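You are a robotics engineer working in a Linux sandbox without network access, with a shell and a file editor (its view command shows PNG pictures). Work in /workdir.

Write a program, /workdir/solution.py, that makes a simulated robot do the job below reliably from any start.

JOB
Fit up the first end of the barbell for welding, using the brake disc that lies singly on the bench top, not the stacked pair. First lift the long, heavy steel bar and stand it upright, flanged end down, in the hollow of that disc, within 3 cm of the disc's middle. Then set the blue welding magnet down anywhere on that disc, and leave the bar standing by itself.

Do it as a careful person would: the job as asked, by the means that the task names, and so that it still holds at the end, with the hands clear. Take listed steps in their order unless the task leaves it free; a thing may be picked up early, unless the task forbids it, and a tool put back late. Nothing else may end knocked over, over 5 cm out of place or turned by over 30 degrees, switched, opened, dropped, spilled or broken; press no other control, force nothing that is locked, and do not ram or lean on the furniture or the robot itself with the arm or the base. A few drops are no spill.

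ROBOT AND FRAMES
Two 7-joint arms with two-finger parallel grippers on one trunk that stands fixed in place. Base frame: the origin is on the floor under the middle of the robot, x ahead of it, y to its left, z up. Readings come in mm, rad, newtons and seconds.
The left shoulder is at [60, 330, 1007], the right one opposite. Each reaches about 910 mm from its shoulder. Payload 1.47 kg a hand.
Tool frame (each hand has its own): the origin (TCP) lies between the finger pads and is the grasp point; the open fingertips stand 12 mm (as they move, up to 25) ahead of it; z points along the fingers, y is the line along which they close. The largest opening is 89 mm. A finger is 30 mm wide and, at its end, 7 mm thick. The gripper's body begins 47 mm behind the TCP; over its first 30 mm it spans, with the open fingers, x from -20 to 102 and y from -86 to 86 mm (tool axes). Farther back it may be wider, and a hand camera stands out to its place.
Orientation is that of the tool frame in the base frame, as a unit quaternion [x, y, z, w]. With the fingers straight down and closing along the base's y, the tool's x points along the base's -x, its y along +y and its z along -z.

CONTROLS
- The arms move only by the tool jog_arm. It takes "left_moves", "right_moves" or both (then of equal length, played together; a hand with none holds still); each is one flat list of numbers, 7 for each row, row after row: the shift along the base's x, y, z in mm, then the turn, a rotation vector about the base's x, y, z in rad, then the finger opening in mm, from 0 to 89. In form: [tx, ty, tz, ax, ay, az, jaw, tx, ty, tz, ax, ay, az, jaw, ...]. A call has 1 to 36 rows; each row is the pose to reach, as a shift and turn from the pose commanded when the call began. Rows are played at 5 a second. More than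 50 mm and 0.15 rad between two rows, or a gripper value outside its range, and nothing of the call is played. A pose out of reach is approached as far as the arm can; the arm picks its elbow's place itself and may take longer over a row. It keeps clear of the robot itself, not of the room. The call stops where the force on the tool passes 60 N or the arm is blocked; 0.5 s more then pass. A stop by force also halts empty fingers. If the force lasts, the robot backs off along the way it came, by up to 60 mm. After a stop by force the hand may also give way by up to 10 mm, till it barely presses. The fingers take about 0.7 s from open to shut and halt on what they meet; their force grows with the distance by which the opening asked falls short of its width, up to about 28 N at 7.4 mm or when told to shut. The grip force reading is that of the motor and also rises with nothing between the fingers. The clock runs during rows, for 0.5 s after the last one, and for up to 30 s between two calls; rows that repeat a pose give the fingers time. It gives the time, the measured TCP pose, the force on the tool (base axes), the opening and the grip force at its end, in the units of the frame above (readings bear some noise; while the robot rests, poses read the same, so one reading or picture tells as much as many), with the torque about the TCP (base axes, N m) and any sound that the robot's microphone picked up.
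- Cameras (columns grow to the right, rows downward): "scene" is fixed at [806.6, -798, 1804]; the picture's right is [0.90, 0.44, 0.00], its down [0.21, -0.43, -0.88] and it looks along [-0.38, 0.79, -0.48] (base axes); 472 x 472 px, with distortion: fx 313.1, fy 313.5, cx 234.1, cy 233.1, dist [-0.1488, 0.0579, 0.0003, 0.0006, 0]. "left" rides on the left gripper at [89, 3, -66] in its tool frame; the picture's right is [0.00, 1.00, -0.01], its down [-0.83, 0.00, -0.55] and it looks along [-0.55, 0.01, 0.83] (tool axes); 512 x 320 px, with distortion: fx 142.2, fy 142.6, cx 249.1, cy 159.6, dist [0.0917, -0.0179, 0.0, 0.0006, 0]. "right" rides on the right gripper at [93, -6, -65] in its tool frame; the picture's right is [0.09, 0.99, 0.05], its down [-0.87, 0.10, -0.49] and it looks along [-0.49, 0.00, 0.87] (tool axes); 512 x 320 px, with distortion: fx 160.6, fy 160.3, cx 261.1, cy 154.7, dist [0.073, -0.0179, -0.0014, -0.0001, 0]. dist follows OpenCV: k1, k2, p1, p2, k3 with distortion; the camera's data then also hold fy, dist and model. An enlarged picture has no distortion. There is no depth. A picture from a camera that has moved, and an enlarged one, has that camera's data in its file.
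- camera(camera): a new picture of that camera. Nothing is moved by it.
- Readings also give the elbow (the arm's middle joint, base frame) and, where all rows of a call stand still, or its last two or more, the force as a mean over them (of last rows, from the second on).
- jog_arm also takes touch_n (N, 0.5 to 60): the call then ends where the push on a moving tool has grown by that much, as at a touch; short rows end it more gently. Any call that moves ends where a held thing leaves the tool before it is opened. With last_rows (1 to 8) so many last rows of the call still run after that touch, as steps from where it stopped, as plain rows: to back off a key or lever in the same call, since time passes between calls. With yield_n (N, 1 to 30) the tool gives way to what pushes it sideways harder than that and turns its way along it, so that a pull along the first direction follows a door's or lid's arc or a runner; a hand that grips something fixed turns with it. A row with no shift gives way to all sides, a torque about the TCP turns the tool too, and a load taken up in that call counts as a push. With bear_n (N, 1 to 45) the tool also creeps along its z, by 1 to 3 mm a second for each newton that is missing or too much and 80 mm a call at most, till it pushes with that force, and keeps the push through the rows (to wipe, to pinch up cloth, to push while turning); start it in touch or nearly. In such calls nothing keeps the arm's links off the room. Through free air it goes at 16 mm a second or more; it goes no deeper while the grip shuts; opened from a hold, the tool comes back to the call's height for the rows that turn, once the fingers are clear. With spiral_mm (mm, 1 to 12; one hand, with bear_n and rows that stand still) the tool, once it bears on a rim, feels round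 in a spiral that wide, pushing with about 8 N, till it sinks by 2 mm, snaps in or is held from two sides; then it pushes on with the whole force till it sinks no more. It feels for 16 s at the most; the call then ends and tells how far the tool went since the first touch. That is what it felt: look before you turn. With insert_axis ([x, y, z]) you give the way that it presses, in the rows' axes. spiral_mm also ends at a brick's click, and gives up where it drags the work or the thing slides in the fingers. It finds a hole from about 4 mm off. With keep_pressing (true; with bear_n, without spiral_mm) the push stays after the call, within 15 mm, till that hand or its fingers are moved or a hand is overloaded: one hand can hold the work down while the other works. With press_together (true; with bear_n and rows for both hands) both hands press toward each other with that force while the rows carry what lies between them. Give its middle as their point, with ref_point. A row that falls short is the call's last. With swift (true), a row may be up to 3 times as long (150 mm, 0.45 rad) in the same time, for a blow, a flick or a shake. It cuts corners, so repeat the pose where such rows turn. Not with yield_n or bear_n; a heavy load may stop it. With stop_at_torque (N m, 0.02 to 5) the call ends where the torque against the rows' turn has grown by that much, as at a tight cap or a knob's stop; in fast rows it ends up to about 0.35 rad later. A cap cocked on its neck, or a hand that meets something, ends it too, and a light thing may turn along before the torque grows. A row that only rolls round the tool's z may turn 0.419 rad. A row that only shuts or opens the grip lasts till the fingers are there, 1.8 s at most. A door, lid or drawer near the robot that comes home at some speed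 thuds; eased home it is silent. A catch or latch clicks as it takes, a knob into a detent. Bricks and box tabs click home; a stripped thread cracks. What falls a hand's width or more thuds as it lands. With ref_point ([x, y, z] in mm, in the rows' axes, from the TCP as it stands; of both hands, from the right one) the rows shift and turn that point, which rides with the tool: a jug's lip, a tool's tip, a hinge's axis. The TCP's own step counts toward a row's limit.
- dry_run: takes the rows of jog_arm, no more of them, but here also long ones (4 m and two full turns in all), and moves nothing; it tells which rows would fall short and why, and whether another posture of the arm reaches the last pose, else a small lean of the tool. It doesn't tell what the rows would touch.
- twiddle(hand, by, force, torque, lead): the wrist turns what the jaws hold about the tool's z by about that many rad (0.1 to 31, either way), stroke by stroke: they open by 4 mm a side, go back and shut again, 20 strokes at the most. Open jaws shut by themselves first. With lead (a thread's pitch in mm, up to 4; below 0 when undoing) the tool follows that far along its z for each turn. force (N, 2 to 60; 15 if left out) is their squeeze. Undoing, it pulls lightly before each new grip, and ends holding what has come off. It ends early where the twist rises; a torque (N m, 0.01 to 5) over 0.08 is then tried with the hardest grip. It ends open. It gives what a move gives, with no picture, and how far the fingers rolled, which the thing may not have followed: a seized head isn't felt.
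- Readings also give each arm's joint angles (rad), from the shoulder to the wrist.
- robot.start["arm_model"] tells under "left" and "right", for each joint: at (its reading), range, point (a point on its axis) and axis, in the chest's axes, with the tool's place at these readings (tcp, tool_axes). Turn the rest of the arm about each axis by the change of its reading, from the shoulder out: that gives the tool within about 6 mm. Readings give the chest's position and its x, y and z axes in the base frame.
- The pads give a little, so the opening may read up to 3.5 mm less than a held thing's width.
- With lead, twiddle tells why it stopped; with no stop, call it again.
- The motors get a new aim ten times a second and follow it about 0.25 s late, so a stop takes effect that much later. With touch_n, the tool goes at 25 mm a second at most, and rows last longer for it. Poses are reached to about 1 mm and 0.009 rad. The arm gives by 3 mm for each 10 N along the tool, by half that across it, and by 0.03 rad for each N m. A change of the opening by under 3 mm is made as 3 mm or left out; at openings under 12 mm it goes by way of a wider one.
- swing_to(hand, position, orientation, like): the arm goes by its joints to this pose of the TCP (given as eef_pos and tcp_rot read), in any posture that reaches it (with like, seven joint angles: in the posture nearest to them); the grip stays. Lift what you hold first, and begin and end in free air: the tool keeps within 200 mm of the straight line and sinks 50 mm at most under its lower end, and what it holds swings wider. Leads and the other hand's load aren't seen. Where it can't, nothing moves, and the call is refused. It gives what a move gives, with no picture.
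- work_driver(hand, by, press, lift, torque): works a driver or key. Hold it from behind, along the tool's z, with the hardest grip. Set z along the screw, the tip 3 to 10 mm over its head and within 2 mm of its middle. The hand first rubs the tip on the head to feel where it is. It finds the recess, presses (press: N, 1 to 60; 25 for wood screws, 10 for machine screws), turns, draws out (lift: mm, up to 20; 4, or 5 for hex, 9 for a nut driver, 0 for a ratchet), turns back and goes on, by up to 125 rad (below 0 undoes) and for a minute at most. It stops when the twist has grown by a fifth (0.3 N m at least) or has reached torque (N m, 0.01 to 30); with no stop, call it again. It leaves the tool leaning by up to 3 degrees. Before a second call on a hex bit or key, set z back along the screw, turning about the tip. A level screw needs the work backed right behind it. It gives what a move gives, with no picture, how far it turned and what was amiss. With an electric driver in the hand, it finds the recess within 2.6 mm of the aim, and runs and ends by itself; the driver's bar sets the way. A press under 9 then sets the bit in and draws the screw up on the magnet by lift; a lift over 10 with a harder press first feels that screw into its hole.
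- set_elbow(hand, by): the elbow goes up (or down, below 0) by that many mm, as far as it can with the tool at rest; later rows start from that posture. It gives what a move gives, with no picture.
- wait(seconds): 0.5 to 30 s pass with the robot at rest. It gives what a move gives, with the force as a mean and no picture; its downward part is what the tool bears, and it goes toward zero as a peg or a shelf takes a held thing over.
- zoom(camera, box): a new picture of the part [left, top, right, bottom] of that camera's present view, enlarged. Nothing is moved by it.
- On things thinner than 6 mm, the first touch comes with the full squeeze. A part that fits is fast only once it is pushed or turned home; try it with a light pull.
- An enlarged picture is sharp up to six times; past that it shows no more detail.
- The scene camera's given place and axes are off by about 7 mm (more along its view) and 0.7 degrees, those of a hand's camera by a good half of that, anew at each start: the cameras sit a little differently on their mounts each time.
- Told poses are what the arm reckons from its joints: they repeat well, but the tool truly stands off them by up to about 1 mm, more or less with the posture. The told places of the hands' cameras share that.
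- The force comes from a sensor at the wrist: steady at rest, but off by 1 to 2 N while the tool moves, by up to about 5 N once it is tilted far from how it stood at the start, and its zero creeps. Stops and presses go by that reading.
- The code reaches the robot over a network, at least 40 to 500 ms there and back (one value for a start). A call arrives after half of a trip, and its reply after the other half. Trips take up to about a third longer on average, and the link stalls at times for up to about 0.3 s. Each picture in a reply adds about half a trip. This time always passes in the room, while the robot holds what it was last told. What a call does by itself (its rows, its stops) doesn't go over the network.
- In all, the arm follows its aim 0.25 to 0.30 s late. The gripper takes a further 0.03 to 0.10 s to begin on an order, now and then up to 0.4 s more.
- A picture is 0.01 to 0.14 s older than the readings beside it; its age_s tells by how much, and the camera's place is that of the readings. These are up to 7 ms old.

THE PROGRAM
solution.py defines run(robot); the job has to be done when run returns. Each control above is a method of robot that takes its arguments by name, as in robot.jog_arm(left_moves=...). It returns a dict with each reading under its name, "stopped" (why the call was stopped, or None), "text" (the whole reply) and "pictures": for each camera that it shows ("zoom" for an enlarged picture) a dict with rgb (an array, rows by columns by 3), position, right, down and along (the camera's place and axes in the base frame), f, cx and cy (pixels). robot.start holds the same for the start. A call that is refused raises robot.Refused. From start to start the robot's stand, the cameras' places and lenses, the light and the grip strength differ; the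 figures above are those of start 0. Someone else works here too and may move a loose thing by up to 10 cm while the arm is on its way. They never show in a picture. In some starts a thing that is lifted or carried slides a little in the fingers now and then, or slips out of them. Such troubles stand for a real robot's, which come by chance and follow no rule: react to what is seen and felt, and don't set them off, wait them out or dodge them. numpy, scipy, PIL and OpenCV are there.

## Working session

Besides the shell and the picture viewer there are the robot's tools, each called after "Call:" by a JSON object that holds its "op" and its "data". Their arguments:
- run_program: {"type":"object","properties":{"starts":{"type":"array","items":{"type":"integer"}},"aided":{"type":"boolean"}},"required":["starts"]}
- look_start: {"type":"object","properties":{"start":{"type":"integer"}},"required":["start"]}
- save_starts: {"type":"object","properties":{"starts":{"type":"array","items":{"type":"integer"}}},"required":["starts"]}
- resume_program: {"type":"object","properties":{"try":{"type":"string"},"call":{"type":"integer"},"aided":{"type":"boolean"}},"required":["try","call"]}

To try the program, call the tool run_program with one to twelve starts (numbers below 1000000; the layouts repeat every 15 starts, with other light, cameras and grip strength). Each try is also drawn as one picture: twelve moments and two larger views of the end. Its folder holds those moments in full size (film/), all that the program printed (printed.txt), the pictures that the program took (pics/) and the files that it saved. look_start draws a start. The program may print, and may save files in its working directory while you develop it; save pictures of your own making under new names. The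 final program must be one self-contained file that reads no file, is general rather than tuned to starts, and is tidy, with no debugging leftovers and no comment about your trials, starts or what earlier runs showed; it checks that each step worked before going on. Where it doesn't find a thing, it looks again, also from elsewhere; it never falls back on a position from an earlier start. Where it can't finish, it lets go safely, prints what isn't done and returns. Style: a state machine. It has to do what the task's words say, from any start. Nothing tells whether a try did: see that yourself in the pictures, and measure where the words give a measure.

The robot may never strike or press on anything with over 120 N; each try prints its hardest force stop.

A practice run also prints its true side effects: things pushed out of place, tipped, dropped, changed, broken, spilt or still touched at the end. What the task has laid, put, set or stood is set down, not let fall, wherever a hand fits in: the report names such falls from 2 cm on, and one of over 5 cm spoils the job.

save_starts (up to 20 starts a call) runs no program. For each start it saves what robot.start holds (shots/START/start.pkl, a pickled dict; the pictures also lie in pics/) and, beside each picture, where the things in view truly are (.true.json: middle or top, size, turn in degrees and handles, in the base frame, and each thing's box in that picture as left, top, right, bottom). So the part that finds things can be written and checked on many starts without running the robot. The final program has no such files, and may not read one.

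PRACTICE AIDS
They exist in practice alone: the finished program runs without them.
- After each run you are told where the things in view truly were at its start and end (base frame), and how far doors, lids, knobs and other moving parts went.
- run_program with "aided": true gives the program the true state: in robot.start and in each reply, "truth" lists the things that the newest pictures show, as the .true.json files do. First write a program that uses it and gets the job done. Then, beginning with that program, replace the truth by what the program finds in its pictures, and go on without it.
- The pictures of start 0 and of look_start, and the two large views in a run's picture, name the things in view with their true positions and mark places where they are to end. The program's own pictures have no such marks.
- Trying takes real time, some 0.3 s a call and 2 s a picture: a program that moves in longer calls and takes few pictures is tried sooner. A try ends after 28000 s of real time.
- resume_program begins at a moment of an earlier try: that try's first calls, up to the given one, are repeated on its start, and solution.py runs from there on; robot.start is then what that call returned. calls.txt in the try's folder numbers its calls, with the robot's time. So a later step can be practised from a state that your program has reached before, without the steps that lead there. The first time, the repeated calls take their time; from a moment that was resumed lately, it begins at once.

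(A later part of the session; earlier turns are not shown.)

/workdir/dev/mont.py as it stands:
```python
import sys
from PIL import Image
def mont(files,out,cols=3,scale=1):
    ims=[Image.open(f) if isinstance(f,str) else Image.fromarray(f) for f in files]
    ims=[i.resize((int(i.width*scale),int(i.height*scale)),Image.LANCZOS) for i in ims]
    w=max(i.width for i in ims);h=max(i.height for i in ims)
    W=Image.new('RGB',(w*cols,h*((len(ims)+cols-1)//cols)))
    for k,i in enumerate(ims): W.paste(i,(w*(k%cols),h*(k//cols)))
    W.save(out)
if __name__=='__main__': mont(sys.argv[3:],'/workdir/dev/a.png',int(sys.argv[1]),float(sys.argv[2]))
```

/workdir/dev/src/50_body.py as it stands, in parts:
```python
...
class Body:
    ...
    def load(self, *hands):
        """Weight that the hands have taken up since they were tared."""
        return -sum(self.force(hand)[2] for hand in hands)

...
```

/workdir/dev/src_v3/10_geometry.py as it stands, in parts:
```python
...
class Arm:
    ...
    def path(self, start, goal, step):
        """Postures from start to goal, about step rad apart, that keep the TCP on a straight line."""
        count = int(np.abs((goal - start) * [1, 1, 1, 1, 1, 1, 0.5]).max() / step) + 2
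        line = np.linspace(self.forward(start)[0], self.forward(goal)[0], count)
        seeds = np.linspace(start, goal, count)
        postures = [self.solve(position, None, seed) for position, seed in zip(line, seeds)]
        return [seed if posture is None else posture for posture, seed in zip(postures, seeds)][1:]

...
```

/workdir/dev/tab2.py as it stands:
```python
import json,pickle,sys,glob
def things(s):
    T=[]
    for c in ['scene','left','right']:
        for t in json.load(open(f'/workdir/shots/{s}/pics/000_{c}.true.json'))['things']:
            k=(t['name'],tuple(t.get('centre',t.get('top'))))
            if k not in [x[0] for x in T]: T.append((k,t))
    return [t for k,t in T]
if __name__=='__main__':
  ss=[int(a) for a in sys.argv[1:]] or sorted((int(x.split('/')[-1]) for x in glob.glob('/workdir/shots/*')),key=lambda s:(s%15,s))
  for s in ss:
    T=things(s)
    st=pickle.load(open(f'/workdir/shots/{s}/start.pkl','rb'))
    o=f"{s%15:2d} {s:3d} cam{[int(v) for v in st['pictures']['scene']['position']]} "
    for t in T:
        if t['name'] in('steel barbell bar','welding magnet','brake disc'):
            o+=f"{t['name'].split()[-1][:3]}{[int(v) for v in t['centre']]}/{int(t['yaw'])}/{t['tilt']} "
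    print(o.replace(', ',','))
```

```bash
cd /workdir && cat dev/src/50_body.py; sed -n 300,330p dev/src/60_job.py; ls runs/041_start164 runs/041_start164/pics | tail -40
```

```text
# ------------------------------------------------------------------ the robot

class Trouble(Exception):
    """A step of the job cannot be done."""


def other(hand):
    return HANDS[hand == "left"]


class Body:
    """The robot's controls and its latest readings."""

    def __init__(self, robot, world):
        self.robot, self.world, self.readings = robot, world, robot.start
        chest = np.array(robot.start["chest position"])
        self.arms = {hand: Arm(robot.start["arm_model"][hand], chest) for hand in HANDS}
        self.jaws = dict.fromkeys(HANDS, OPEN)
        self.tares = {}

    def read(self, hand, name):
        return np.array(self.readings[f"{hand}_{name}"], float)

    def position(self, hand):
        return self.read(hand, "eef_pos")

    def axes(self, hand):
        return Rotation.from_quat(self.read(hand, "tcp_rot")).as_matrix()

    def ahead(self, hand):
        return heading(bearing(self.axes(hand)[:, 2]))

    def joints(self, hand):
        return self.read(hand, "joint angles")

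    def width(self, hand):
        return float(self.read(hand, "width"))

    def rest(self, seconds=0.5):
        self.readings = self.robot.wait(seconds=seconds)

    def tare(self, hands):
        self.rest()
        self.tares.update({hand: (self.read(hand, "ft_force"), self.read(hand, "torque")) for hand in hands})

    def force(self, hand):
        return self.read(hand, "ft_force") - self.tares[hand][0]

    def torque(self, hand):
        return self.read(hand, "torque") - self.tares[hand][1]

    def load(self, *hands):
        """Weight that the hands have taken up since they were tared."""
        return -sum(self.force(hand)[2] for hand in hands)

    def view(self, camera, picture):
        return make_view(camera, picture, self.world.mounts, self.arms, self.readings)

    def look(self, *cameras):
        return [self.view(camera, self.robot.camera(camera=camera)["pictures"][camera]) for camera in cameras]

    def close_up(self, view, points):
        """An enlarged view of the points, by a camera that still stands as it did for view."""
        pixels = np.clip(view.project(points), 0, view.grey.shape[::-1])
        box = np.append(pixels.min(axis=0), pixels.max(axis=0)).astype(int).tolist()
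        try:
            return self.view(view.camera, self.robot.zoom(camera=view.camera, box=box)["pictures"]["zoom"])
        except self.robot.Refused:
            return view

    def toward(self, hand, position, axes=None):
        """The move (shift and turn, six numbers) that takes the hand to a pose."""
        twist = np.zeros(3) if axes is None else turn_between(self.axes(hand), axes)
        return np.append(position - self.position(hand), twist)

    def _rows(self, rows):
        return {f"{hand}_moves": [float(value) for row in own for value in (*row, self.jaws[hand])]
                for hand, own in rows.items()}

    def reaches(self, moves):
        rows = self._rows({hand: [move] for hand, move in moves.items()})
        return "every row is in reach" in self.robot.dry_run(**rows)["text"]

    def jog(self, moves, step=25, pause=0, **options):
        """Make each hand's move in rows of step mm; true if it neither stopped nor fell short."""
        count = int(max(max(np.linalg.norm(move[:3]) / step, np.linalg.norm(move[3:]) / min(0.12, step / 200))
                        for move in moves.values())) + 1
        for done in range(0, count, 30):
            shares = np.arange(1, min(30, count - done) + 1) / count
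            shares = np.append(shares, [shares[-1]] * pause)
            rows = {hand: np.outer(shares, move) for hand, move in moves.items()}
            self.readings = self.robot.jog_arm(**self._rows(rows), **options)
            if self.readings["stopped"] or "out of reach" in self.readings["text"]:
                return False
        return True

    def shift(self, hands, shift, **options):
        return self.jog({hand: np.append(shift, np.zeros(3)) for hand in hands}, **options)

    def pivot(self, hand, point, twist):
        """Turn the hand by a small rotation vector about a point."""
        shift = (turn(twist) - np.eye(3)) @ (self.position(hand) - point)
        return self.jog({hand: np.append(shift, twist)}, step=4)

    def grip(self, hands, opening, pause=0):
        self.jaws.update(dict.fromkeys(hands, opening))
        self.shift(hands, np.zeros(3), pause=pause)

    def room(self, hand, joints):
        """Least gap between the arm in that posture and the bar or the other arm."""
        balls, others = self.arms[hand].balls(joints), self.arms[other(hand)].balls(self.joints(other(hand)))
        gaps = (np.linalg.norm(balls[:, None, :3] - others[:, :3], axis=-1) - others[:, 3]).min(axis=1)
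        bar = self.world.bar
        if bar:
            gaps = np.minimum(gaps, span(balls[:, :3] - bar.axis_at(balls[:, 2])) - bar.radius)
        return (gaps - balls[:, 3]).min()

    def drawn_in(self, hand, outward, pitch=0.45):
        """Posture with the hand high up and close to its shoulder."""
        arm = self.arms[hand]
        return arm.posture(arm.around(outward, 200 + 60 * np.cos(pitch), arm.shoulder[2] + 450 - 70 * pitch), pitch)

    def route(self, hand, goal):
        """Postures by way of which the arm gets to goal with room to spare; None if there are none."""
        arm, start = self.arms[hand], self.joints(hand)
        needed = min(40, self.room(hand, start) - 5, self.room(hand, goal) - 5)
        here, there = arm.outward(self.position(hand)), arm.outward(arm.forward(goal)[0])
        for detour in ([], [(there, 0.45)], [(here, 0.45)], [(here, 0.45), (there, 0.45)],
                       [(here, DOWNWARD), (there, DOWNWARD)]):
            stops = [start, *(self.drawn_in(hand, *stop) for stop in detour), goal]
            legs = list(zip(stops, stops[1:]))
            if all(self.room(hand, joints) > needed for leg in legs for joints in arm.path(*leg, 0.1)):
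                return [joints for leg in legs for joints in arm.path(*leg, 0.55)]
        return None

    def travel(self, hand, *goals):
        """Take the arm to the first of these postures that it can get to."""
        for goal in goals:
            route = goal is not None and self.room(hand, goal) > 25 and self.route(hand, goal)
            if route and all(self._hop(hand, joints) for joints in route):
                return
        raise Trouble(f"the {hand} arm finds no free way")

    def _hop(self, hand, joints):
        """Move the tool to where that posture has it; then set the joints right, if they have strayed."""
        position, axes, _, _ = self.arms[hand].forward(joints)
        move = self.toward(hand, position, axes)
        if np.linalg.norm(move[:3]) < 10 and np.linalg.norm(move[3:]) < 0.04:
            return True
        self.jog({hand: move})
        if not self.readings["stopped"] and np.abs(self.joints(hand) - joints).max() > 0.3:
            with contextlib.suppress(self.robot.Refused):
                self.readings = self.robot.swing_to(hand=hand, position=position.tolist(), like=joints.tolist(),
                                                    orientation=Rotation.from_matrix(axes).as_quat().tolist())
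        return not self.readings["stopped"] and np.linalg.norm(self.position(hand) - position) < 15

    def park(self, hand):
        self.travel(hand, *(self.drawn_in(hand, outward) for outward in (0.0, 0.5, -0.5)))

    def watch(self, hand, target):
        """Bring a hand's camera to a near, free view of target."""
        arm, lowest = self.arms[hand], max(self.world.bench + 300, self.arms[hand].shoulder[2] + 130)
        distance, outward = span(target - arm.shoulder), arm.outward(target)
        radii, postures = np.linspace(np.clip(distance - 200, 280, 720), 280, 6), []
        for z, radius in itertools.product(lowest + np.array([0, 100, 200]), radii):
            dip = np.arctan2(z + 100 - target[2], distance - radius + 20)
            postures.append(arm.posture(arm.around(outward, radius, z), max(dip - 0.62, -0.8)))
        self.travel(hand, *postures, self.drawn_in(hand, outward))
                return State.REACH_BAR
        return State.GRIP_BAR

    def grip_bar(self):
        body, width = self.body, 2 * self.world.bar.radius
        hands = [hand for hand in self.holds if hand not in self.holding]
        body.tare(hands)
        body.grip(hands, width + 12)
        body.grip(hands, 0)
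        if not all(width / 2 < body.width(hand) < width + 6 for hand in hands):
            body.grip(hands, OPEN)
            self._back_off(hands)
            return State.REACH_BAR
        self.holding = list(self.holds)
        return State.LIFT_BAR

    def _hangs(self):
        """Whether the hands bear the whole bar."""
        load = self.body.load(*self.holding)
        self.weight = max(self.weight, load)
        return load > max(8, 0.75 * self.weight)

    def _renew_upper_hold(self):
        """If the bar has slid through the upper hand, loosen that and run it down the bar again."""
        body, upper = self.body, self.upper
        slid = body.position(upper)[2] - self.holds[upper].z
        if len(self.holding) > 1 and slid > 15:
            slack, move = 10, body.toward(upper, *self._hold_pose(upper))
        elif slid > 40:
            slack, move = 4, body.toward(upper, body.position(upper) - slid * UP)
        else:
162_scene.json
162_scene.png
164_left.json
164_left.png
165_right.json
165_right.png
166_scene.json
166_scene.png
168_left.json
168_left.png
169_right.json
169_right.png
170_scene.json
170_scene.png
172_left.json
172_left.png
173_right.json
173_right.png
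174_scene.json
174_scene.png
176_left.json
176_left.png
177_right.json
177_right.png
178_scene.json
178_scene.png
179_right.json
179_right.png
180_scene.json
180_scene.png
181_zoom.json
181_zoom.png
182_zoom.json
182_zoom.png
186_left.json
186_left.png
187_right.json
187_right.png
188_scene.json
188_scene.png
```

```bash
cd /workdir && cat dev/src/40_world.py && cat dev/pm.py && ls runs/041_start164 | tail -20
```

```text
# ------------------------------------------------------------------ the world as seen

class World:
    """Where the things are and how the cameras sit on their mounts, fitted to all sightings together."""

    MOUNT_DOUBT = {"left": [3, 3, 4, 0.006, 0.006, 0.006], "right": [3, 3, 4, 0.006, 0.006, 0.006],
                   "scene": [6, 6, 9, 0.011, 0.011, 0.011]}
    SURPRISE = 14       # growth of the fit's cost from which a sighting contradicts the earlier ones

    def __init__(self):
        self.mounts = {camera: np.zeros(6) for camera in self.MOUNT_DOUBT}
        self.magnet = self.disc = self.bar = None
        self.former = []            # things at places that they have left; they still calibrate the cameras
        self.gauge = None           # the magnet as first found, which gives the height of the bench
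        self.bar_length = 700.0     # at the least
        self.bar_raised = 0.0       # height of its foot above the bench, at the most
        self.cost = 0.0

    @property
    def bench(self):
        return self.gauge.bottom

    @property
    def bar_ends(self):
        return self.bench + self.bar_raised, self.bench + self.bar_length

    def adjust(self, *extra):
        """Fit things and mounts; the growth of the cost since the last fit."""
        things = [thing for thing in (self.magnet, self.disc, self.bar, *self.former, *extra) if thing]
        cuts = np.cumsum([6] * len(self.mounts) + [len(thing.state) for thing in things])[:-1]
        prior = np.concatenate([np.zeros(6 * len(self.mounts))] + [thing.prior for thing in things])
        doubt = np.concatenate([*self.MOUNT_DOUBT.values()] + [thing.doubt for thing in things])
        now = np.concatenate([*self.mounts.values()] + [thing.state for thing in things])

        def residuals(scaled):
            parts = np.split(prior + scaled * doubt, cuts)
            self.mounts.update(zip(self.MOUNT_DOUBT, parts))
            for thing, state in zip(things, parts[len(self.mounts):]):
                thing.state = state
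            return np.concatenate([scaled] + [sighting.residuals(thing, thing.state)
                                              for thing in things for sighting in thing.sightings])

        fit = optimize.least_squares(residuals, (now - prior) / doubt, method="lm", ftol=1e-3)
        residuals(fit.x)
        spread = np.sqrt(np.diag(np.linalg.inv(fit.jac.T @ fit.jac))) * doubt
        for thing, part in zip(things, np.split(spread, cuts)[len(self.mounts):]):
            thing.spread = part
        growth, self.cost = fit.cost - self.cost, fit.cost
        return growth

    def spot(self, thing, view, reach=140):
        if isinstance(thing, Bar):
            return thing.spot(view, self.bar_ends, reach)
        return thing.spot(view, reach)

    def _accept(self, thing, sightings, *extra):
        """Add the sightings to the thing unless they contradict what is known."""
        thing.sightings += sightings
        if self.adjust(*extra) < self.SURPRISE:
            return True
        del thing.sightings[-len(sightings):]
        self.adjust()
        return False

    def track(self, name, views, reach=140):
        """Look for a known thing in new views; how far it lies from where it was taken to be, or None."""
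        thing = getattr(self, name)
        before = thing.place
        sightings = [s for s in (self.spot(thing, view, reach) for view in views) if s]
        sightings.sort(key=lambda sighting: sighting.blur.mean())
        for count in range(len(sightings), 0, -1):
            for group in map(list, itertools.combinations(sightings, count)):
                if self._accept(thing, group):
                    return span(thing.place - before)
                moved = thing.renewed(group[0].state)
                if count >= thing.VIEWS_NEEDED and self._accept(moved, group, moved):
                    self.replace(name, moved)
                    return span(moved.place - before)
        return None

    def replace(self, name, thing):
        old = getattr(self, name)
        if old and (old is self.gauge or len(old.sightings) > 3):
            self.former.append(old)
        setattr(self, name, thing)
        self.adjust()

    def gauge_bar(self, views, pivot, doubt):
        """Measure anew the axis of the bar, which passes near pivot; true if the views fix its lean."""
        lean = self.bar.likeliest_lean(views, pivot, self.bar_ends)
        bar = self.bar.renewed([*pivot, 0, *lean], doubt)
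        if not self._confirm(bar, views, 12) or bar.spread[4:].max() > 0.012:
            return False
        self.replace("bar", bar)
        return True

    def off_centre(self, close_ups=()):
        """Way from the bar's foot to the disc's middle, refined by close-ups that show the flange in the hollow."""
        way = at_height(self.disc.place - self.bar.axis_at(self.bench), 0)
        seen = [self.disc.way_to_middle(view, self.bench) for view in close_ups]
        return np.mean([fine for fine in seen if fine is not None and span(fine - way) < 9] or [way], axis=0)

    def measure_bar(self, views):
        """Follow the standing bar upward as far as the views show it."""
        lengths = np.arange(100, 1600, 10)
        axis = self.bar.axis_at(self.bench + lengths)
        score = np.cumsum(np.nansum([Bar.darkness(view, axis, self.bar.radius) - 0.4 for view in views], axis=0))
        self.bar_length = max(self.bar_length, lengths[score.argmax()])

    def _confirm(self, thing, views, reach):
        """Gather sightings of a candidate; true if views from different places agree on it."""
        for _ in range(2):
            thing.sightings = [s for s in (self.spot(thing, view, reach) for view in views) if s]
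            while len(thing.sightings) > 1:
                self.adjust(thing)
                costs = [(sighting.residuals(thing, thing.state) ** 2).sum() / 2 for sighting in thing.sightings]
                if max(costs) < self.SURPRISE / 2:
                    break
                thing.sightings.pop(int(np.argmax(costs)))
        self.adjust()
        return len(thing.sightings) > 1 and thing.uncertainty() < 20

    def find_magnet(self, views):
        rays = [(view.origin, ray) for view in views for ray in Magnet.blue_rays(view)]
        places = []
        for (a, u), (b, v) in itertools.combinations(rays, 2):
            if np.linalg.norm(a - b) > 100 and abs(u @ v) < 0.99:
                s, t = np.linalg.lstsq(np.column_stack([u, -v]), b - a, rcond=None)[0]
                place, gap = (a + s * u + b + t * v) / 2, np.linalg.norm(a + s * u - b - t * v)
                if gap < 10 + 0.02 * (s + t) and 600 < place[2] < 1200 and span(place) < 1100:
                    places.append((gap, place))
        tried, found = [], []
        for _, place in sorted(places, key=lambda entry: entry[0]):
            if all(np.linalg.norm(place - other) > 50 for other in tried):
                tried.append(place)
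                magnet = Magnet([*place, 0, 67], Magnet.UNKNOWN)
                first = next((s for s in (magnet.spot(view, 60) for view in views) if s), None)
                if first:
                    magnet = Magnet([*place, first.state[3], 67], Magnet.UNKNOWN)
                    if self._confirm(magnet, views, 60):
                        found.append(magnet)
        if found:
            self.replace("magnet", max(found, key=lambda magnet: len(magnet.sightings)))
            self.gauge = self.gauge or self.magnet
        return bool(found)

    def _peaks(self, grid, maps, views, count):
        """The places that the views' evidence maps favour most, allowing for the cameras' errors."""
        step = grid[1, 0, 0] - grid[0, 0, 0]
        total = sum(ndimage.maximum_filter(values, 1 + 2 * round((24 if view.camera == "scene" else 10) / step))
                    for values, view in zip(maps, views))
        total = ndimage.gaussian_filter(total, 1.0)
        for _ in range(count):
            place = grid[np.unravel_index(total.argmax(), total.shape)]
            total[span(grid - place) < 80] = -np.inf
            yield place

    def find_disc(self, views, near=(500, 100), reach=750):
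        """The best seen disc in that range that rests on the bench with its hollow up; None if there is none."""
        centre = at_height(near, self.bench + 45)
        grid = level_grid(centre, reach + 170, 4.0)
        maps = [Disc.evidence(view, grid, Disc.RADII).max(axis=0) * (span(grid - centre) < reach) for view in views]
        for place in self._peaks(grid, maps, views, 4):
            disc = Disc.likeliest(views, place)
            if self._confirm(disc, views, 45):
                height = disc.place[2] - self.bench - 0.5 * disc.radius * span(disc.lean)
                hollowness = [disc.hollowness(sighting.view, 0.5 * height) for sighting in disc.sightings]
                if 0.2 < height / disc.radius < 0.48 and max(np.nan_to_num(hollowness)) > 0.25:
                    return disc
        return None

    def find_bar(self, views):
        grid = level_grid(np.array([500, 100, self.bench + 450]), 900, 6.0)[80:-70]
        heights = self.bench + np.linspace(50, 780, 18)
        maps = [Bar.evidence(view, grid, heights, 15) for view in views]
        for place in self._peaks(grid, maps, views, 3):
            bar = Bar([*place, 15, 0, 0], Bar.UNKNOWN)
            if self._confirm(bar, views, 40):
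                self.bar = bar
                break
        self.adjust()

    def find_all(self, views):
        """Search the views for what has not been found yet; the names of what is still missing."""
        if not self.magnet:
            self.find_magnet(views)
        if self.gauge and not self.bar:
            self.find_bar(views)
        if self.gauge and not self.disc:
            self.replace("disc", self.find_disc(views))
        return [name for name in ("bar", "disc", "magnet") if not getattr(self, name)]
import sys,glob,pickle
sys.path.insert(0,'/workdir/dev')
from mont import mont
d=sys.argv[1]
fs=[sorted(glob.glob(f'{d}/p{int(n):03d}_*.pkl'))[0] for n in sys.argv[3:]]
mont([pickle.load(open(f,'rb'))['pic']['rgb'] for f in fs],'/workdir/dev/a.png',int(sys.argv[2]))
p070_plumb_bar_left.pkl
p071_plumb_bar_right.pkl
p072_plumb_bar_scene.pkl
p073_plumb_bar_left.pkl
p074_plumb_bar_right.pkl
p075_plumb_bar_scene.pkl
p076_plumb_bar_left.pkl
p077_plumb_bar_right.pkl
p078_plumb_bar_scene.pkl
p079_check_seat_right.pkl
p080_check_seat_scene.pkl
p081_check_seat_right.pkl
p082_check_seat_scene.pkl
p083_release_bar_left.pkl
p084_release_bar_right.pkl
p085_release_bar_scene.pkl
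pics
printed.txt
solution.py
start.pkl
```

```bash
cd /workdir && cat dev/src/30_things.py; cat dev/src/20_view.py
```

```text
# ------------------------------------------------------------------ things

class Thing:
    """A thing at one place: a vector of parameters, a prior on it and the sightings of it.

    A kind of thing can `spot` itself in a view near a guess, which gives the parameters that
    explain that view alone; `marks` are the points that stand for such a sighting, and `misfit`
    tells in mm how far the rays to them pass from the thing with other parameters.
    """

    VIEWS_NEEDED = 1        # to tell where it has been moved to

    def __init__(self, guess, doubt):
        self.state = np.array(guess, float)
        self.prior, self.doubt = self.state.copy(), np.array(doubt, float)
        self.spread = self.doubt.copy()
        self.sightings = []

    @property
    def place(self):
        return self.state[:3].copy()

    def uncertainty(self):
        return np.hypot(*self.spread[:2])

    def renewed(self, guess, doubt=None):
        """The same thing at another place; parameters with a doubt of 0 are carried over."""
        doubt = np.array(doubt or self.MOVED, float)
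        return type(self)(np.where(doubt > 0, guess, self.state), np.where(doubt > 0, doubt, self.spread))

    def sighting(self, view, state, marks):
        blur = np.hypot(self.NOISE[0], self.NOISE[1] * np.array([view.pixel_size(mark) for mark in marks]))
        return Sighting(view, state, view.local(marks), blur)


class Sighting:
    def __init__(self, view, state, local, blur):
        self.view, self.state, self.local, self.blur = view, state, local, blur

    def residuals(self, thing, state):
        origin, axes = self.view.pose()
        return (thing.misfit(state, origin, self.local @ axes.T).T / self.blur).ravel()


def cut_plane(origin, rays, point, normal=UP):
    return origin + rays * (((point - origin) @ normal) / (rays @ normal))[..., None]


def ring_evidence(view, grid, patterns, contrast):
    """For each pattern of rings (radius, width) and each grid point, how well edges run round it like that."""
    step = np.linalg.norm(grid[1, 0] - grid[0, 0])
    shade = ndimage.gaussian_filter(view.sample(view.shade, grid), max(0.7, 0.5 / step), truncate=2)
    slope = np.nan_to_num(np.gradient(shade, axis=0) + 1j * np.gradient(shade, axis=1)) / step
    field = slope ** 2 / (np.abs(slope) ** 2 + contrast ** 2)
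    maps = []
    for pattern in patterns:
        offsets = level_grid(np.zeros(3), max(radius + 3.3 * width for radius, width in pattern), step)
        rings = [np.exp(-0.5 * ((span(offsets) - radius) / width) ** 2) for radius, width in pattern]
        kernel = np.mean([ring / ring.sum() for ring in rings], axis=0)
        kernel = kernel * np.exp(-2j * np.arctan2(offsets[..., 1], offsets[..., 0]))
        maps.append(signal.fftconvolve(field, kernel, mode="same").real)
    return np.array(maps)


class Magnet(Thing):
    """State: middle of the top face (x, y, z), bearing of the tip, width from the back to the tip."""

    OUTLINE = np.array([[-0.5, -0.76], [-0.12, -0.76], [0.5, -0.13], [0.5, 0.13], [-0.12, 0.76], [-0.5, 0.76]])
    AREA, CENTROID, THICKNESS = 1.13, -0.085, 0.205     # in units of the width
    BLUE = 0.19
    UNKNOWN = [200, 200, 200, 3, 8]
    MOVED = [200, 200, 0, 3, 0]
    NOISE = (1.5, 0.8)

    @property
    def bottom(self):
        return self.state[2] - self.THICKNESS * self.state[4]

    @classmethod
    def corners(cls, state):
        along, across = heading(state[3]), heading(state[3] + np.pi / 2)
        return state[:3] + state[4] * cls.OUTLINE @ np.array([along, across])

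    def misfit(self, state, origin, rays):
        return (cut_plane(origin, rays, state[:3]) - self.corners(state))[:, :2]

    @staticmethod
    def blue_rays(view):
        """Rays to the middles of the blue patches of a view."""
        _, _, stats, middles = cv2.connectedComponentsWithStats((view.blueness > Magnet.BLUE).astype(np.uint8))
        rays = view.rays(middles[1:][stats[1:, cv2.CC_STAT_AREA] >= 20])
        return rays[rays[:, 2] < -0.15]

    def spot(self, view, reach=140):
        places = cut_plane(view.origin, self.blue_rays(view), self.place)
        fits = [self._fit(view, place) for place in places if span(place - self.place) < reach]
        error, state = min(fits, key=lambda fit: fit[0], default=(1, None))
        return self.sighting(view, state, self.corners(state)) if error < 0.075 else None

    def _fit(self, view, place):
        """Share of the blue patch at that place that the best outline leaves unexplained, and its state."""
        width, step = self.state[4], 2.0
        grid = level_grid(place, 1.25 * width, step).reshape(-1, 3)
        blue, blueness = view.sample(view.blue, grid), view.sample(view.blueness, grid)
        core = (blueness > self.BLUE) & (span(grid - place) < 0.5 * width)
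        if core.sum() < 150:
            return 1, None
        seen = np.isfinite(blue)
        blue, blueness = blue - np.clip(np.nanmedian(blue), None, 0), blueness - np.nanpercentile(blueness, 45)
        mask = np.minimum(blue / np.percentile(blue[core], 30), 1.3 * blueness / max(np.median(blueness[core]), 0.1) - 0.1)
        grid, mask = grid[seen], np.clip(1.4 * mask[seen] - 0.2, 0, 1)
        softness = 1.5 + 1.5 * view.pixel_size(place)

        def state_of(p):
            return np.array([p[0], p[1], place[2], p[2], p[3]])

        def difference(p):
            corners = self.corners(state_of(p))
            inward = np.cross(UP, np.roll(corners, -1, axis=0) - corners)
            inward /= np.linalg.norm(inward, axis=1, keepdims=True)
            depth = (grid @ inward.T - (corners * inward).sum(axis=1)).min(axis=1)
            return np.clip(0.5 + depth / softness, 0, 1) - mask

        middle = mask @ grid / mask.sum()
        starts = [np.array([*(middle - self.CENTROID * width * heading(yaw))[:2], yaw, width])
                  for yaw in np.linspace(-np.pi, np.pi, 24, endpoint=False)]
        best = optimize.least_squares(difference, min(starts, key=lambda p: (difference(p) ** 2).sum()),
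                                      x_scale=[1, 1, 0.02, 1], max_nfev=25)
        state = state_of(best.x)
        if not 0.75 < state[4] / width < 1.3 or view.shows(self.corners(state)).sum() < 5:
            return 1, None
        return 2 * best.cost * step ** 2 / (self.AREA * state[4] ** 2), state


class Round(Thing):
    """State: a point of the axis (x, y, z), radius, lean of the axis toward x and y."""

    @property
    def radius(self):
        return self.state[3]

    @property
    def lean(self):
        return np.array([*self.state[4:], 0])


class Disc(Round):
    """Its place is the middle of its upper rim."""

    HOLLOW, FLOOR, FLANGE = 0.575, 0.485, 0.28      # radii, in units of the disc's; the last is of the bar's foot
    RADII = np.arange(104, 150, 5)
    PROPPED = 0.17                                  # least lean that can be told from none
    UNKNOWN = [200, 200, 60, 30, 0.002, 0.002]
    MOVED = [200, 200, 0, 0, 0, 0]
    NOISE = (2.0, 1.0)

    @staticmethod
    def frame(state):
        return turn([-state[5], state[4], 0])

    @classmethod
    def circle(cls, state, share=1.0, count=4, depth=0.0):
        ring = heading(np.arange(count) * 2 * np.pi / count) * state[3]
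        return state[:3] + (np.multiply.outer(share, ring) - depth * UP) @ cls.frame(state).T

    def misfit(self, state, origin, rays):
        hits = cut_plane(origin, rays, state[:3], self.frame(state)[:, 2])
        return np.linalg.norm(hits - state[:3], axis=1) - state[3]

    @staticmethod
    def evidence(view, grid, radii):
        """For each radius and grid point, how well edges run round it where a disc has its rims."""
        return ring_evidence(view, grid, [[(radius, 3), (0.63 * radius, 5)] for radius in radii], 0.008)

    @classmethod
    def likeliest(cls, views, place):
        """A disc near that place, level or propped up at one side, as the views speak for most."""
        def state_of(lean):
            return np.array([*(place + 60 * span(lean) * UP), cls.RADII.mean(), *lean[:2]])

        def support(lean):
            state = state_of(lean)
            grid = state[:3] + level_grid(np.zeros(3), 200, 4.0) @ cls.frame(state).T
            return sum((cls.evidence(view, grid, cls.RADII) * (span(grid - place) < 45)).max() for view in views)

        lean = level = np.zeros(3)
        for step in (0.2, 0.1, 0.04):
            lean = max(level_grid(lean, step, step).reshape(-1, 3), key=support)
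        propped = span(lean) > cls.PROPPED and support(lean) > 1.08 * support(level)
        return cls(state_of(lean if propped else level), cls.UNKNOWN)

    def spot(self, view, reach=140):
        grid = self.place + level_grid(np.zeros(3), reach + 1.2 * self.radius, 2.5) @ self.frame(self.state).T
        slack = 0.02 + min(0.1, 2 * self.spread[3] / self.radius)
        radii = self.radius * np.linspace(1 - slack, 1 + slack, 1 + 2 * round(slack / 0.02))
        score = self.evidence(view, grid, radii) * (span(grid - self.place) < reach)
        size, *cell = np.unravel_index(score.argmax(), score.shape)
        state = np.array([*grid[tuple(cell)], radii[size], *self.state[4:]])
        seen = view.shows(self.circle(state, np.array([0.63, 1.0]), 36)).mean()
        if seen < 0.6 or score.max() < 0.5 * seen:
            return None
        state = self._fit_rim(view, state)
        return self.sighting(view, state, self.circle(state))

    def _fit_rim(self, view, state):
        reach = 4 + view.pixel_size(state[:3])
        offsets = np.linspace(-reach, reach, 25)
        points = self.circle(state, 1 + offsets / state[3], 90)
        edge = np.abs(np.gradient(ndimage.gaussian_filter(view.sample(view.shade, points), (1.5, 1)), axis=0))
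        seen = np.isfinite(edge).all(axis=0)
        edge = np.nan_to_num(edge) * np.exp(-0.5 * (offsets / reach) ** 2)[:, None]
        frame = self.frame(state)
        rim = ((points[edge.argmax(axis=0), np.arange(90)][seen] - state[:3]) @ frame)[:, :2]
        x, y, radius = optimize.least_squares(lambda p: np.linalg.norm(rim - p[:2], axis=1) - p[2],
                                              [0, 0, state[3]], loss="cauchy").x
        return np.array([*(state[:3] + frame @ [x, y, 0]), radius, *state[4:]])

    def hollowness(self, view, depth):
        """How much brighter the floor of the hollow is than its wall; NaN if they don't show."""
        floor = view.sample(view.shade, self.circle(self.state, np.array([0.08, 0.2]), 16, depth))
        wall = view.sample(view.shade, self.circle(self.state, self.HOLLOW, 32))
        return np.median(floor) - np.median(wall)

    def _sharp_ring(self, view, near, share, reach):
        """Middle of a level ring of about that share of the radius; None if none shows clearly."""
        grid = level_grid(near, 1.1 * share * self.radius + reach, 0.5)
        patterns = [[(radius, 0.8)] for radius in (share + np.linspace(-0.024, 0.024, 11)) * self.radius]
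        score = ring_evidence(view, grid, patterns, 0.04).max(axis=0) * (span(grid - near) < reach)
        return grid[np.unravel_index(score.argmax(), score.shape)] if score.max() > 0.45 else None

    def way_to_middle(self, view, bench):
        """From the flange that lies in the hollow to the hollow's middle; None unless the view shows both."""
        floor = self._sharp_ring(view, at_height(self.place, bench + 0.14 * (self.place[2] - bench)), self.FLOOR, 25)
        flange = None if floor is None else self._sharp_ring(view, floor + 1.5 * UP, self.FLANGE, 28)
        return None if flange is None else at_height(floor - flange, 0)


class Bar(Round):
    """Its place is where its axis passes a fixed height."""

    UNKNOWN = [200, 200, 1e-3, 2, 0.002, 0.002]
    MOVED = [200, 200, 0, 0, 0.002, 0.002]
    LEANING = [200, 200, 1e-3, 0, 0.05, 0.05]
    HELD = [6, 6, 1e-3, 0, 0.05, 0.05]
    NOISE = (0.9, 0.6)
    VIEWS_NEEDED = 2

    def axis_at(self, z, state=None):
        state = self.state if state is None else state
        return state[:3] + np.multiply.outer(z - state[2], [*state[4:], 1])

    def misfit(self, state, origin, rays):
        normals = np.cross([*state[4:], 1], rays)
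        normals /= np.linalg.norm(normals, axis=1, keepdims=True)
        return normals @ (origin - state[:3]) - np.array([-1, -1, 1, 1]) * state[3]

    @staticmethod
    def darkness(view, points, radius):
        """0 to 1 for each point: is it in a dark upright stripe of that radius? NaN if hidden."""
        side = np.cross(UP, points - view.origin)
        side *= radius / (np.linalg.norm(side, axis=-1, keepdims=True) + 1e-9)
        a, b, c, d = view.sample(view.shade, points + np.multiply.outer([-1.5, -0.55, 0.55, 1.5], side))
        return np.clip(np.minimum(a - b, d - c) / 0.3, 0, 1)

    @classmethod
    def evidence(cls, view, grid, heights, radius, lean=0 * UP):
        """For each grid point, the number of heights that speak for a bar through it, less those against."""
        points = grid[..., None, :] + np.outer(heights - grid[0, 0, 2], UP + lean)
        return np.nansum(cls.darkness(view, points, radius) - 0.4, axis=-1)

    def likeliest_lean(self, views, pivot, ends):
        """The lean of a bar through pivot that the views speak for most."""
        leans = level_grid(np.zeros(3), 0.18, 0.006).reshape(-1, 3)
        rises = np.linspace(ends[0] + 60, ends[1] - 40, 30) - pivot[2]
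        points = pivot + rises[:, None] * (UP + leans)[:, None]
        score = sum(np.nansum(self.darkness(view, points, self.radius) - 0.4, axis=-1) for view in views)
        return leans[(score - 10 * span(leans)).argmax(), :2]

    def _shown(self, view, state, ends, count):
        """Points of the axis between ends that the view shows, evenly spread over the picture."""
        distance = span(self.axis_at(view.origin[2], state) - view.origin)
        elevations = np.linspace(*np.arctan2(np.add(ends, (60, -40)) - view.origin[2], distance), count)
        axis = self.axis_at(view.origin[2] + distance * np.tan(elevations), state)
        return axis[np.isfinite(self.darkness(view, axis, self.radius))]

    def spot(self, view, ends, reach=140):
        heights = self._shown(view, self.state, ends, 50)[:, 2]
        if len(heights) < 8:
            heights = np.linspace(ends[0] + 60, ends[1] - 40, 30)
        grid = level_grid(self.place, reach, 3.0)
        away = span(grid - self.place)
        score = self.evidence(view, grid, heights, self.radius, self.lean) * (1 - 0.4 * np.minimum(away / 30, 1))
        score -= away / 1000
        state = np.array([*grid[np.unravel_index(score.argmax(), score.shape)], *self.state[3:]])
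        axis = self._shown(view, state, ends, 160)
        if score.max() < 1.2 or len(axis) < 25 or self.darkness(view, axis, self.radius).mean() < 0.5:
            return None
        return self._fit_edges(view, state, axis)

    def _fit_edges(self, view, state, axis):
        side = heading(bearing(state[:3] - view.origin) + np.pi / 2)
        offsets = np.linspace(-0.4, 2.4, 113) * self.radius
        ends = axis[[0, -1]]
        share = (axis[:, 2] - ends[0, 2]) / (ends[1, 2] - ends[0, 2])
        blend = np.column_stack([1 - share, share])
        pixel = np.array([view.pixel_size(point) for point in axis])
        edges = []
        for sign in (-1, 1):
            grey = view.sample(view.grey, axis[:, None] + sign * np.outer(offsets, side))
            grey = ndimage.gaussian_filter1d(grey, 1.5, axis=1)
            rise = np.nan_to_num(np.gradient(grey, axis=1) / (np.nanmean(grey, axis=1, keepdims=True) + 12))
            rise = np.maximum(rise, 0)
            rise /= rise.max(axis=1, keepdims=True) + 0.02
            lines = np.array(list(itertools.product(range(16, 97, 2), repeat=2)))
            columns = np.rint(lines @ blend.T).astype(int)
            line = offsets[columns[rise[np.arange(len(axis)), columns].sum(axis=1).argmax()]]
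            rise *= np.abs(offsets - line[:, None]) < (1 + pixel)[:, None]
            found, weight = offsets[rise.argmax(axis=1)], rise.max(axis=1) / (0.5 + pixel)
            edges.append(sign * np.linalg.lstsq(blend * weight[:, None], found * weight, rcond=None)[0])
        if np.abs((edges[1] - edges[0]) / (2 * self.radius) - 1).max() > 0.45:
            return None
        return self.sighting(view, state, np.vstack([ends + np.outer(edge, side) for edge in edges]))


# ------------------------------------------------------------------ pictures

class View:
    """One picture, with its camera model and a mask of what the robot itself hides."""

    def __init__(self, camera, picture, mounts):
        self.camera, self.mounts = camera, mounts
        self.told_origin = np.array(picture["position"], float)
        self.told_axes = np.column_stack([picture["right"], picture["down"], picture["along"]])
        self.focal = np.array([picture["f"], picture.get("fy", picture["f"])])
        self.centre = np.array([picture["cx"], picture["cy"]])
        dist = picture.get("dist")
        self.dist = np.zeros(5) if dist is None else np.array(dist, float)
        rgb = cv2.GaussianBlur(np.asarray(picture["rgb"], np.float32), (0, 0), 0.6)
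        self.grey = rgb.mean(axis=2)
        self.shade = np.log(self.grey + 12)
        red, green, blue = np.moveaxis((rgb + 4) / np.median((rgb + 4) / (self.grey[..., None] + 4), axis=(0, 1)), 2, 0)
        unclipped = np.clip((238 - rgb[..., :2].max(axis=2)) / 25, 0, 1)      # glare has no colour
        self.blue = (blue - np.maximum(red, 0.5 * (red + green))) * unclipped
        self.blueness = self.blue / (blue + 20)
        self.clear = np.full(self.grey.shape, np.inf)      # how far each pixel sees before it meets the robot

        radii = np.linspace(0, 2.6, 261)
        bent = radii * self._bulge(radii ** 2)
        self.widest = radii[np.argmax(bent)]
        self.unbend = bent[radii <= self.widest], radii[radii <= self.widest]

    def _bulge(self, r2):
        return 1 + r2 * (self.dist[0] + r2 * (self.dist[1] + r2 * self.dist[4]))

    def pose(self):
        """Origin and axes of the camera, with the estimated error of its mount taken out."""
        error = self.mounts[self.camera]
        return self.told_origin + self.told_axes @ error[:3], self.told_axes @ turn(error[3:])

    @property
    def origin(self):
        return self.pose()[0]

    def local(self, points):
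        origin, axes = self.pose()
        return (points - origin) @ axes

    def pixel_size(self, point):
        """Millimetres that one pixel covers at that point."""
        return max(self.local(point)[2], 0.5 * np.linalg.norm(point - self.origin)) / self.focal[0]

    def project(self, points):
        """Pixels of the points; far off the picture for those that the lens cannot show."""
        local = self.local(points)
        depth = np.maximum(local[..., 2], 1e-3)
        x, y = np.clip(local[..., 0] / depth, -9, 9), np.clip(local[..., 1] / depth, -9, 9)
        r2, (p1, p2) = x * x + y * y, self.dist[2:4]
        bulge = self._bulge(r2)
        bent = np.stack([x * bulge + 2 * p1 * x * y + p2 * (r2 + 2 * x * x),
                         y * bulge + 2 * p2 * x * y + p1 * (r2 + 2 * y * y)], axis=-1)
        return np.where((r2 < self.widest ** 2)[..., None], bent * self.focal + self.centre, -1e4)

    def rays(self, pixels):
        """Unit directions in the base frame through the pixels."""
        bent = (pixels - self.centre) / self.focal
        radius = np.linalg.norm(bent, axis=-1, keepdims=True) + 1e-9
        local = np.concatenate([bent * np.interp(radius, *self.unbend) / radius, np.ones_like(radius)], axis=-1)
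        return (local / np.linalg.norm(local, axis=-1, keepdims=True)) @ self.pose()[1].T

    def sample(self, channel, points):
        """Values of a channel where the points show; NaN where they do not."""
        where = self.project(points).reshape(-1, 2).T[::-1]
        values = ndimage.map_coordinates(channel, where, order=1, cval=np.nan).reshape(points.shape[:-1])
        clear = ndimage.map_coordinates(self.clear, where, order=0).reshape(points.shape[:-1])
        return np.where(np.linalg.norm(points - self.origin, axis=-1) < clear, values, np.nan)

    def shows(self, points):
        return np.isfinite(self.sample(self.grey, points))

    def mask_robot(self, balls, own_hand=None):
        """Hide the robot's balls, and the gripper (tcp, axes, opening) that carries this camera."""
        rows, columns = self.grey.shape
        v, u = np.mgrid[1.5:rows:4, 1.5:columns:4]
        rays = self.rays(np.stack([u, v], axis=-1))
        offsets = balls[:, :3] - self.origin
        along = rays @ offsets.T
        inside = balls[:, 3] ** 2 - (offsets ** 2).sum(axis=1) + along ** 2
        clear = np.where((along > 0) & (inside > 0), along - np.sqrt(np.abs(inside)), np.inf).min(axis=-1)
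        if own_hand:
            tcp, axes, opening = own_hand
            eye, local, gap = (self.origin - tcp) @ axes, rays @ axes + 1e-9, opening / 2
            boxes = [[[-22, -58, -200], [22, 58, -45]], [[-40, -40, -200], [50, 40, -50]]]
            for side in (1, -1):
                boxes += [[[-17, side * (gap - 3), -45], [17, side * (gap + 11), 27 - 0.28 * gap]],
                          [[-20, side * (gap - 6), -110], [20, side * (gap + 44), -32]]]
            for box in np.array(boxes):
                first, second = (box[0] - eye) / local, (box[1] - eye) / local
                enter, leave = np.minimum(first, second).max(axis=-1), np.maximum(first, second).min(axis=-1)
                clear[(leave > enter) & (leave > 0)] = 0
        self.clear = cv2.resize(clear, (columns, rows), interpolation=cv2.INTER_NEAREST)


def make_view(camera, picture, mounts, arms, readings):
    view = View(camera, picture, mounts)
    balls, own_hand = [], None
    for hand, arm in arms.items():
        cover = arm.balls(np.array(readings[hand + "_joint angles"]))
        if hand == camera:
            cover = cover[len(Arm.HAND):]
            own_hand = (np.array(readings[hand + "_eef_pos"]),
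                        Rotation.from_quat(readings[hand + "_tcp_rot"]).as_matrix(), readings[hand + "_width"])
        balls.append(cover)
    view.mask_robot(np.vstack(balls), own_hand)
    return view
```

```bash
cd /workdir && cat dev/mont.py && python dev/pm.py runs/041_start164 3 76 77 78 81 82 84 && cat dev/lib.py
```

```text
import sys
from PIL import Image
def mont(files,out,cols=3,scale=1):
    ims=[Image.open(f) if isinstance(f,str) else Image.fromarray(f) for f in files]
    ims=[i.resize((int(i.width*scale),int(i.height*scale)),Image.LANCZOS) for i in ims]
    w=max(i.width for i in ims);h=max(i.height for i in ims)
    W=Image.new('RGB',(w*cols,h*((len(ims)+cols-1)//cols)))
    for k,i in enumerate(ims): W.paste(i,(w*(k%cols),h*(k//cols)))
    W.save(out)
if __name__=='__main__': mont(sys.argv[3:],'/workdir/dev/a.png',int(sys.argv[1]),float(sys.argv[2]))
import glob,pickle,sys,json,time
sys.path.insert(0,'/workdir/dev')
for _f in sorted(glob.glob('/workdir/dev/src/*.py')): exec(compile(open(_f).read(),_f,'exec'))
from mont import mont
from tab2 import things
np.set_printoptions(precision=1,suppress=True,linewidth=200)
ALL=sorted((int(x.split('/')[-1]) for x in glob.glob('/workdir/shots/*')),key=lambda s:(s%15,s))
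def start(s): return pickle.load(open(f'/workdir/shots/{s}/start.pkl','rb'))
def arms_of(st): return {h:Arm(st['arm_model'][h],np.array(st['chest position'])) for h in HANDS}
def zero_mounts(): return {c:np.zeros(6) for c in('left','right','scene')}
def start_views(s,mounts):
    st=start(s); A=arms_of(st)
    return [make_view(c,p,mounts,A,st) for c,p in st['pictures'].items()]
def run_views(d,mounts):
    s=int(d.rstrip('/').split('start')[-1]); A=arms_of(start(s) if s in ALL else pickle.load(open(d+'/start.pkl','rb'))); out=[]
    for f in sorted(glob.glob(d+'/p[0-9]*.pkl')):
        o=pickle.load(open(f,'rb')); v=make_view(o['cam'],o['pic'],mounts,A,o['last']); v.name=f.split('/')[-1][:-4].split('_',1)[1]; v.T=o.get('T'); v.rgb=o['pic']['rgb']; v.last=o['last']; out.append(v)
    return out
def truth(s):
    T={}
    ts=things(s); hub=[t for t in ts if t['name']=='rusty disc hub'][0]
    for t in ts:
        if t['name']=='brake disc' and np.hypot(*(np.array(t['centre'])-hub['top'])[:2])>50: continue
        T[t['name']]=t
    return conv(T)
def conv(T):
    m=T['welding magnet']; d=T['brake disc']; b=T['steel barbell bar']; W=m['size'][0]*0.754; y=np.radians(m['yaw']+45)
    return dict(magnet=np.r_[at_height(m['centre']+heading(y)*0.31*W,m['foot_top_z'][1]),y,W],disc=np.r_[d['centre'][:2],d['centre'][2]+d['size'][2]/2,d['size'][0]/2],bar=np.r_[b['centre'][:2],b['foot_top_z']])
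```

View /workdir/dev/a.png

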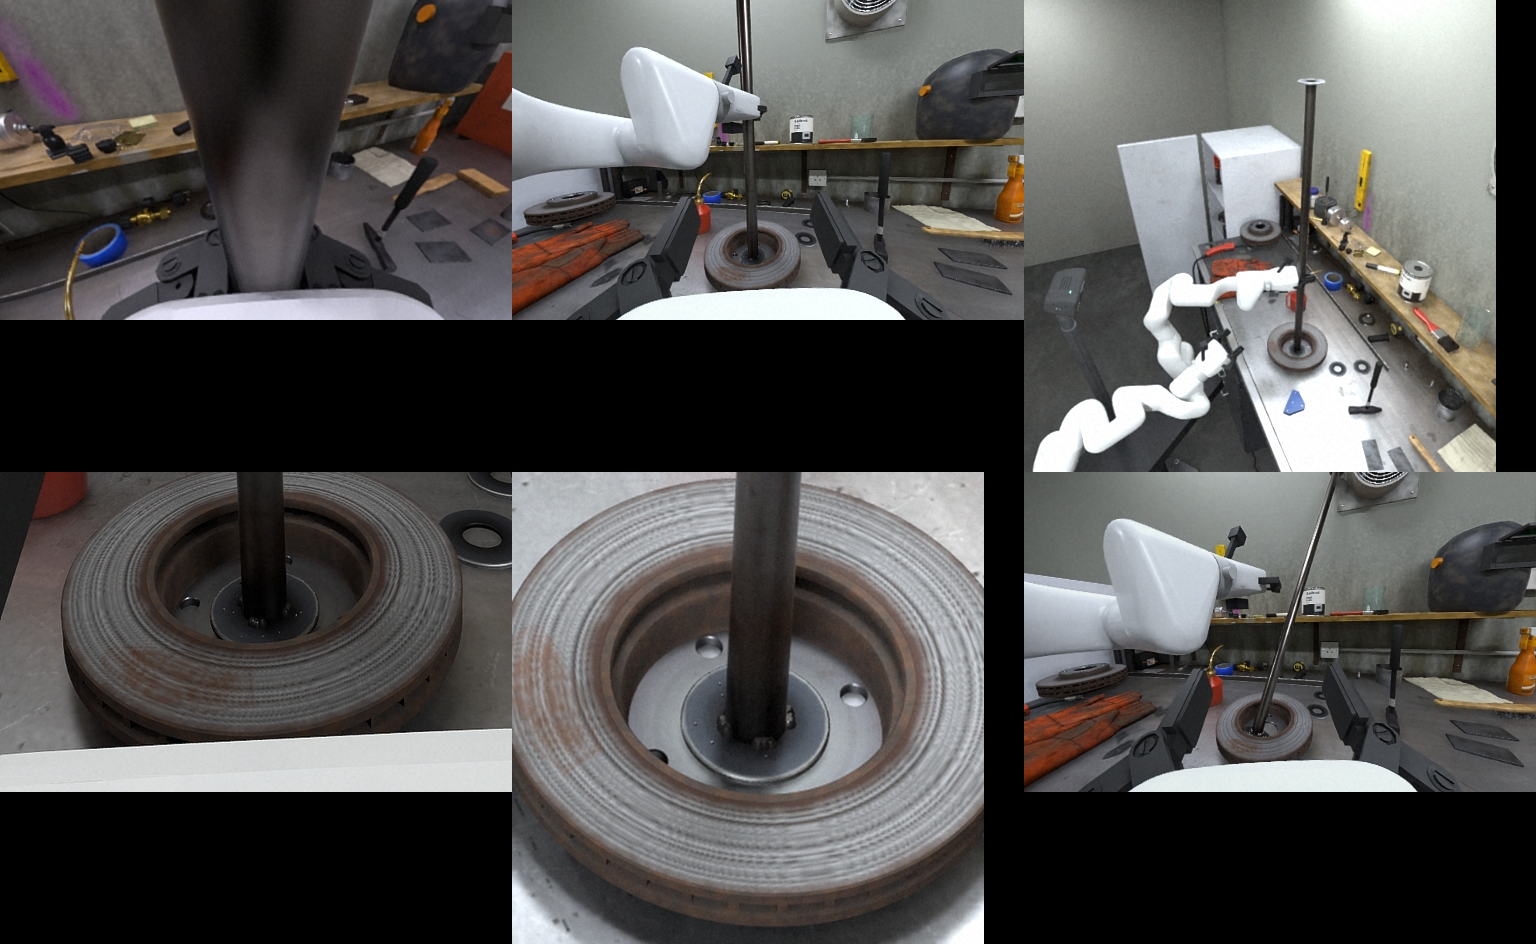

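```bash
cd /workdir && tail -14 runs/041_start164/calls.txt | cut -c1-260; cat dev/exp.py; ls dev; cat runs/041_start164/printed.txt | tail; python - <<'E'
import sys; sys.path.insert(0,'dev')
from lib import *
for n in (76,79,83):
    o=pickle.load(open(glob.glob(f'runs/041_start164/p{n:03d}_*')[0],'rb')); L=o['last']
    R=Rotation.from_quat(L['left_tcp_rot']).as_matrix(); np.set_printoptions(precision=3)
    print(n,L['time'],L['left_eef_pos'],R[:,2],R[:,1],L['left_ft_force'],L['left_torque'],L['left_joint angles'])
    print({k:v for k,v in o['T'].items() if 'bar' in k or 'hub' in k})
E
```

```text
157 197.2 s camera
158 197.4 s camera
159 197.6 s camera
160 198.5 s camera
161 198.7 s camera
162 198.8 s zoom
163 199.0 s zoom
164 202.1 s jog_arm
165 203.3 s jog_arm
166 206.4 s jog_arm
167 206.8 s camera
168 206.9 s camera
169 207.1 s camera
170 210.1 s jog_arm
import pickle,glob,sys
m=pickle.load(open(f'/workdir/runs/{sys.argv[1]}/start.pkl','rb'))['arm_model']
open('/workdir/solution.py','w').write(''.join(open(f).read() for f in sorted(glob.glob('/workdir/dev/src/*.py')))+'\nMODEL='+repr(m)+open(sys.argv[2]).read())
a.png
base.py
build.sh
devlog.py
e1.py
e10.py
e11.py
e12.py
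e13.py
e2.py
e3.py
e4.py
e5.py
e6.py
e7.py
e8.py
e9.py
ed.py
exp.py
kin.py
lg.sh
lib.py
m0.png
m1.png
mont.py
pm.py
rig.py
sol_018.py
src
src_v1
src_v2
src_v3
t_bar.py
t_mag.py
t_mask.py
t_plan.py
t_run.py
t_seat.py
t_start.py
t_tab.py
t_tilt.py
tab.py
tab2.py
The right hand cannot reach: the left one bears the bar alone, over its rated payload.
Stopped, as the bar did not stay standing. Not done: stand the bar in the disc; set the magnet on the disc.
su plho reba grba liba caba loba plba loba chse (16.0) ceba loba plba chse (2.8) ceba loba plba chse (0.5) reba
76 197.1 [520.4, 634.4, 1424.9] [ 0.827  0.562 -0.003] [ 0.563 -0.827  0.005] [1.2, -1.0, -1.8] [0.33, -0.47, 0.04] [-0.648, -0.321, 0.054, 1.977, 0.01, -0.082, 0.012]
{'steel barbell bar': {'name': 'steel barbell bar', 'centre': [495.0, 619.0, 1573.0], 'size': [78.0, 78.0, 1134.0], 'yaw': -65.0, 'tilt': 0, 'foot_top_z': [1006.0, 2141.0]}, 'rusty disc hub': {'name': 'rusty disc hub', 'top': [495.0, 615.0, 1006.0], 'size': [82.0, 82.0], 'yaw': -51.0}}
79 197.1 [520.4, 634.4, 1424.9] [ 0.827  0.562 -0.003] [ 0.563 -0.827  0.005] [1.2, -1.0, -1.8] [0.33, -0.47, 0.04] [-0.648, -0.321, 0.054, 1.977, 0.01, -0.082, 0.012]
{'steel barbell bar': {'name': 'steel barbell bar', 'centre': [495.0, 619.0, 1573.0], 'size': [78.0, 78.0, 1134.0], 'yaw': -65.0, 'tilt': 0, 'foot_top_z': [1006.0, 2141.0]}, 'rusty disc hub': {'name': 'rusty disc hub', 'top': [495.0, 615.0, 1006.0], 'size': [82.0, 82.0], 'yaw': -51.0}}
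83 206.4 [498.6, 619.4, 1416.9] [0.827 0.562 0.014] [ 0.562 -0.827  0.007] [0.6, 0.0, -0.4] [0.04, -0.04, 0.05] [-0.637, -0.412, 0.045, 2.087, 0.014, -0.117, 0.012]
{'steel barbell bar': {'name': 'steel barbell bar', 'centre': [727.0, 718.0, 1504.0], 'size': [78.0, 78.0, 1134.0], 'yaw': -25.0, 'tilt': 31, 'foot_top_z': [991.0, 2018.0]}, 'rusty disc hub': {'name': 'rusty disc hub', 'top': [495.0, 615.0, 1006.0], 'size': [82.0, 82.0], 'yaw': -51.0}}
```

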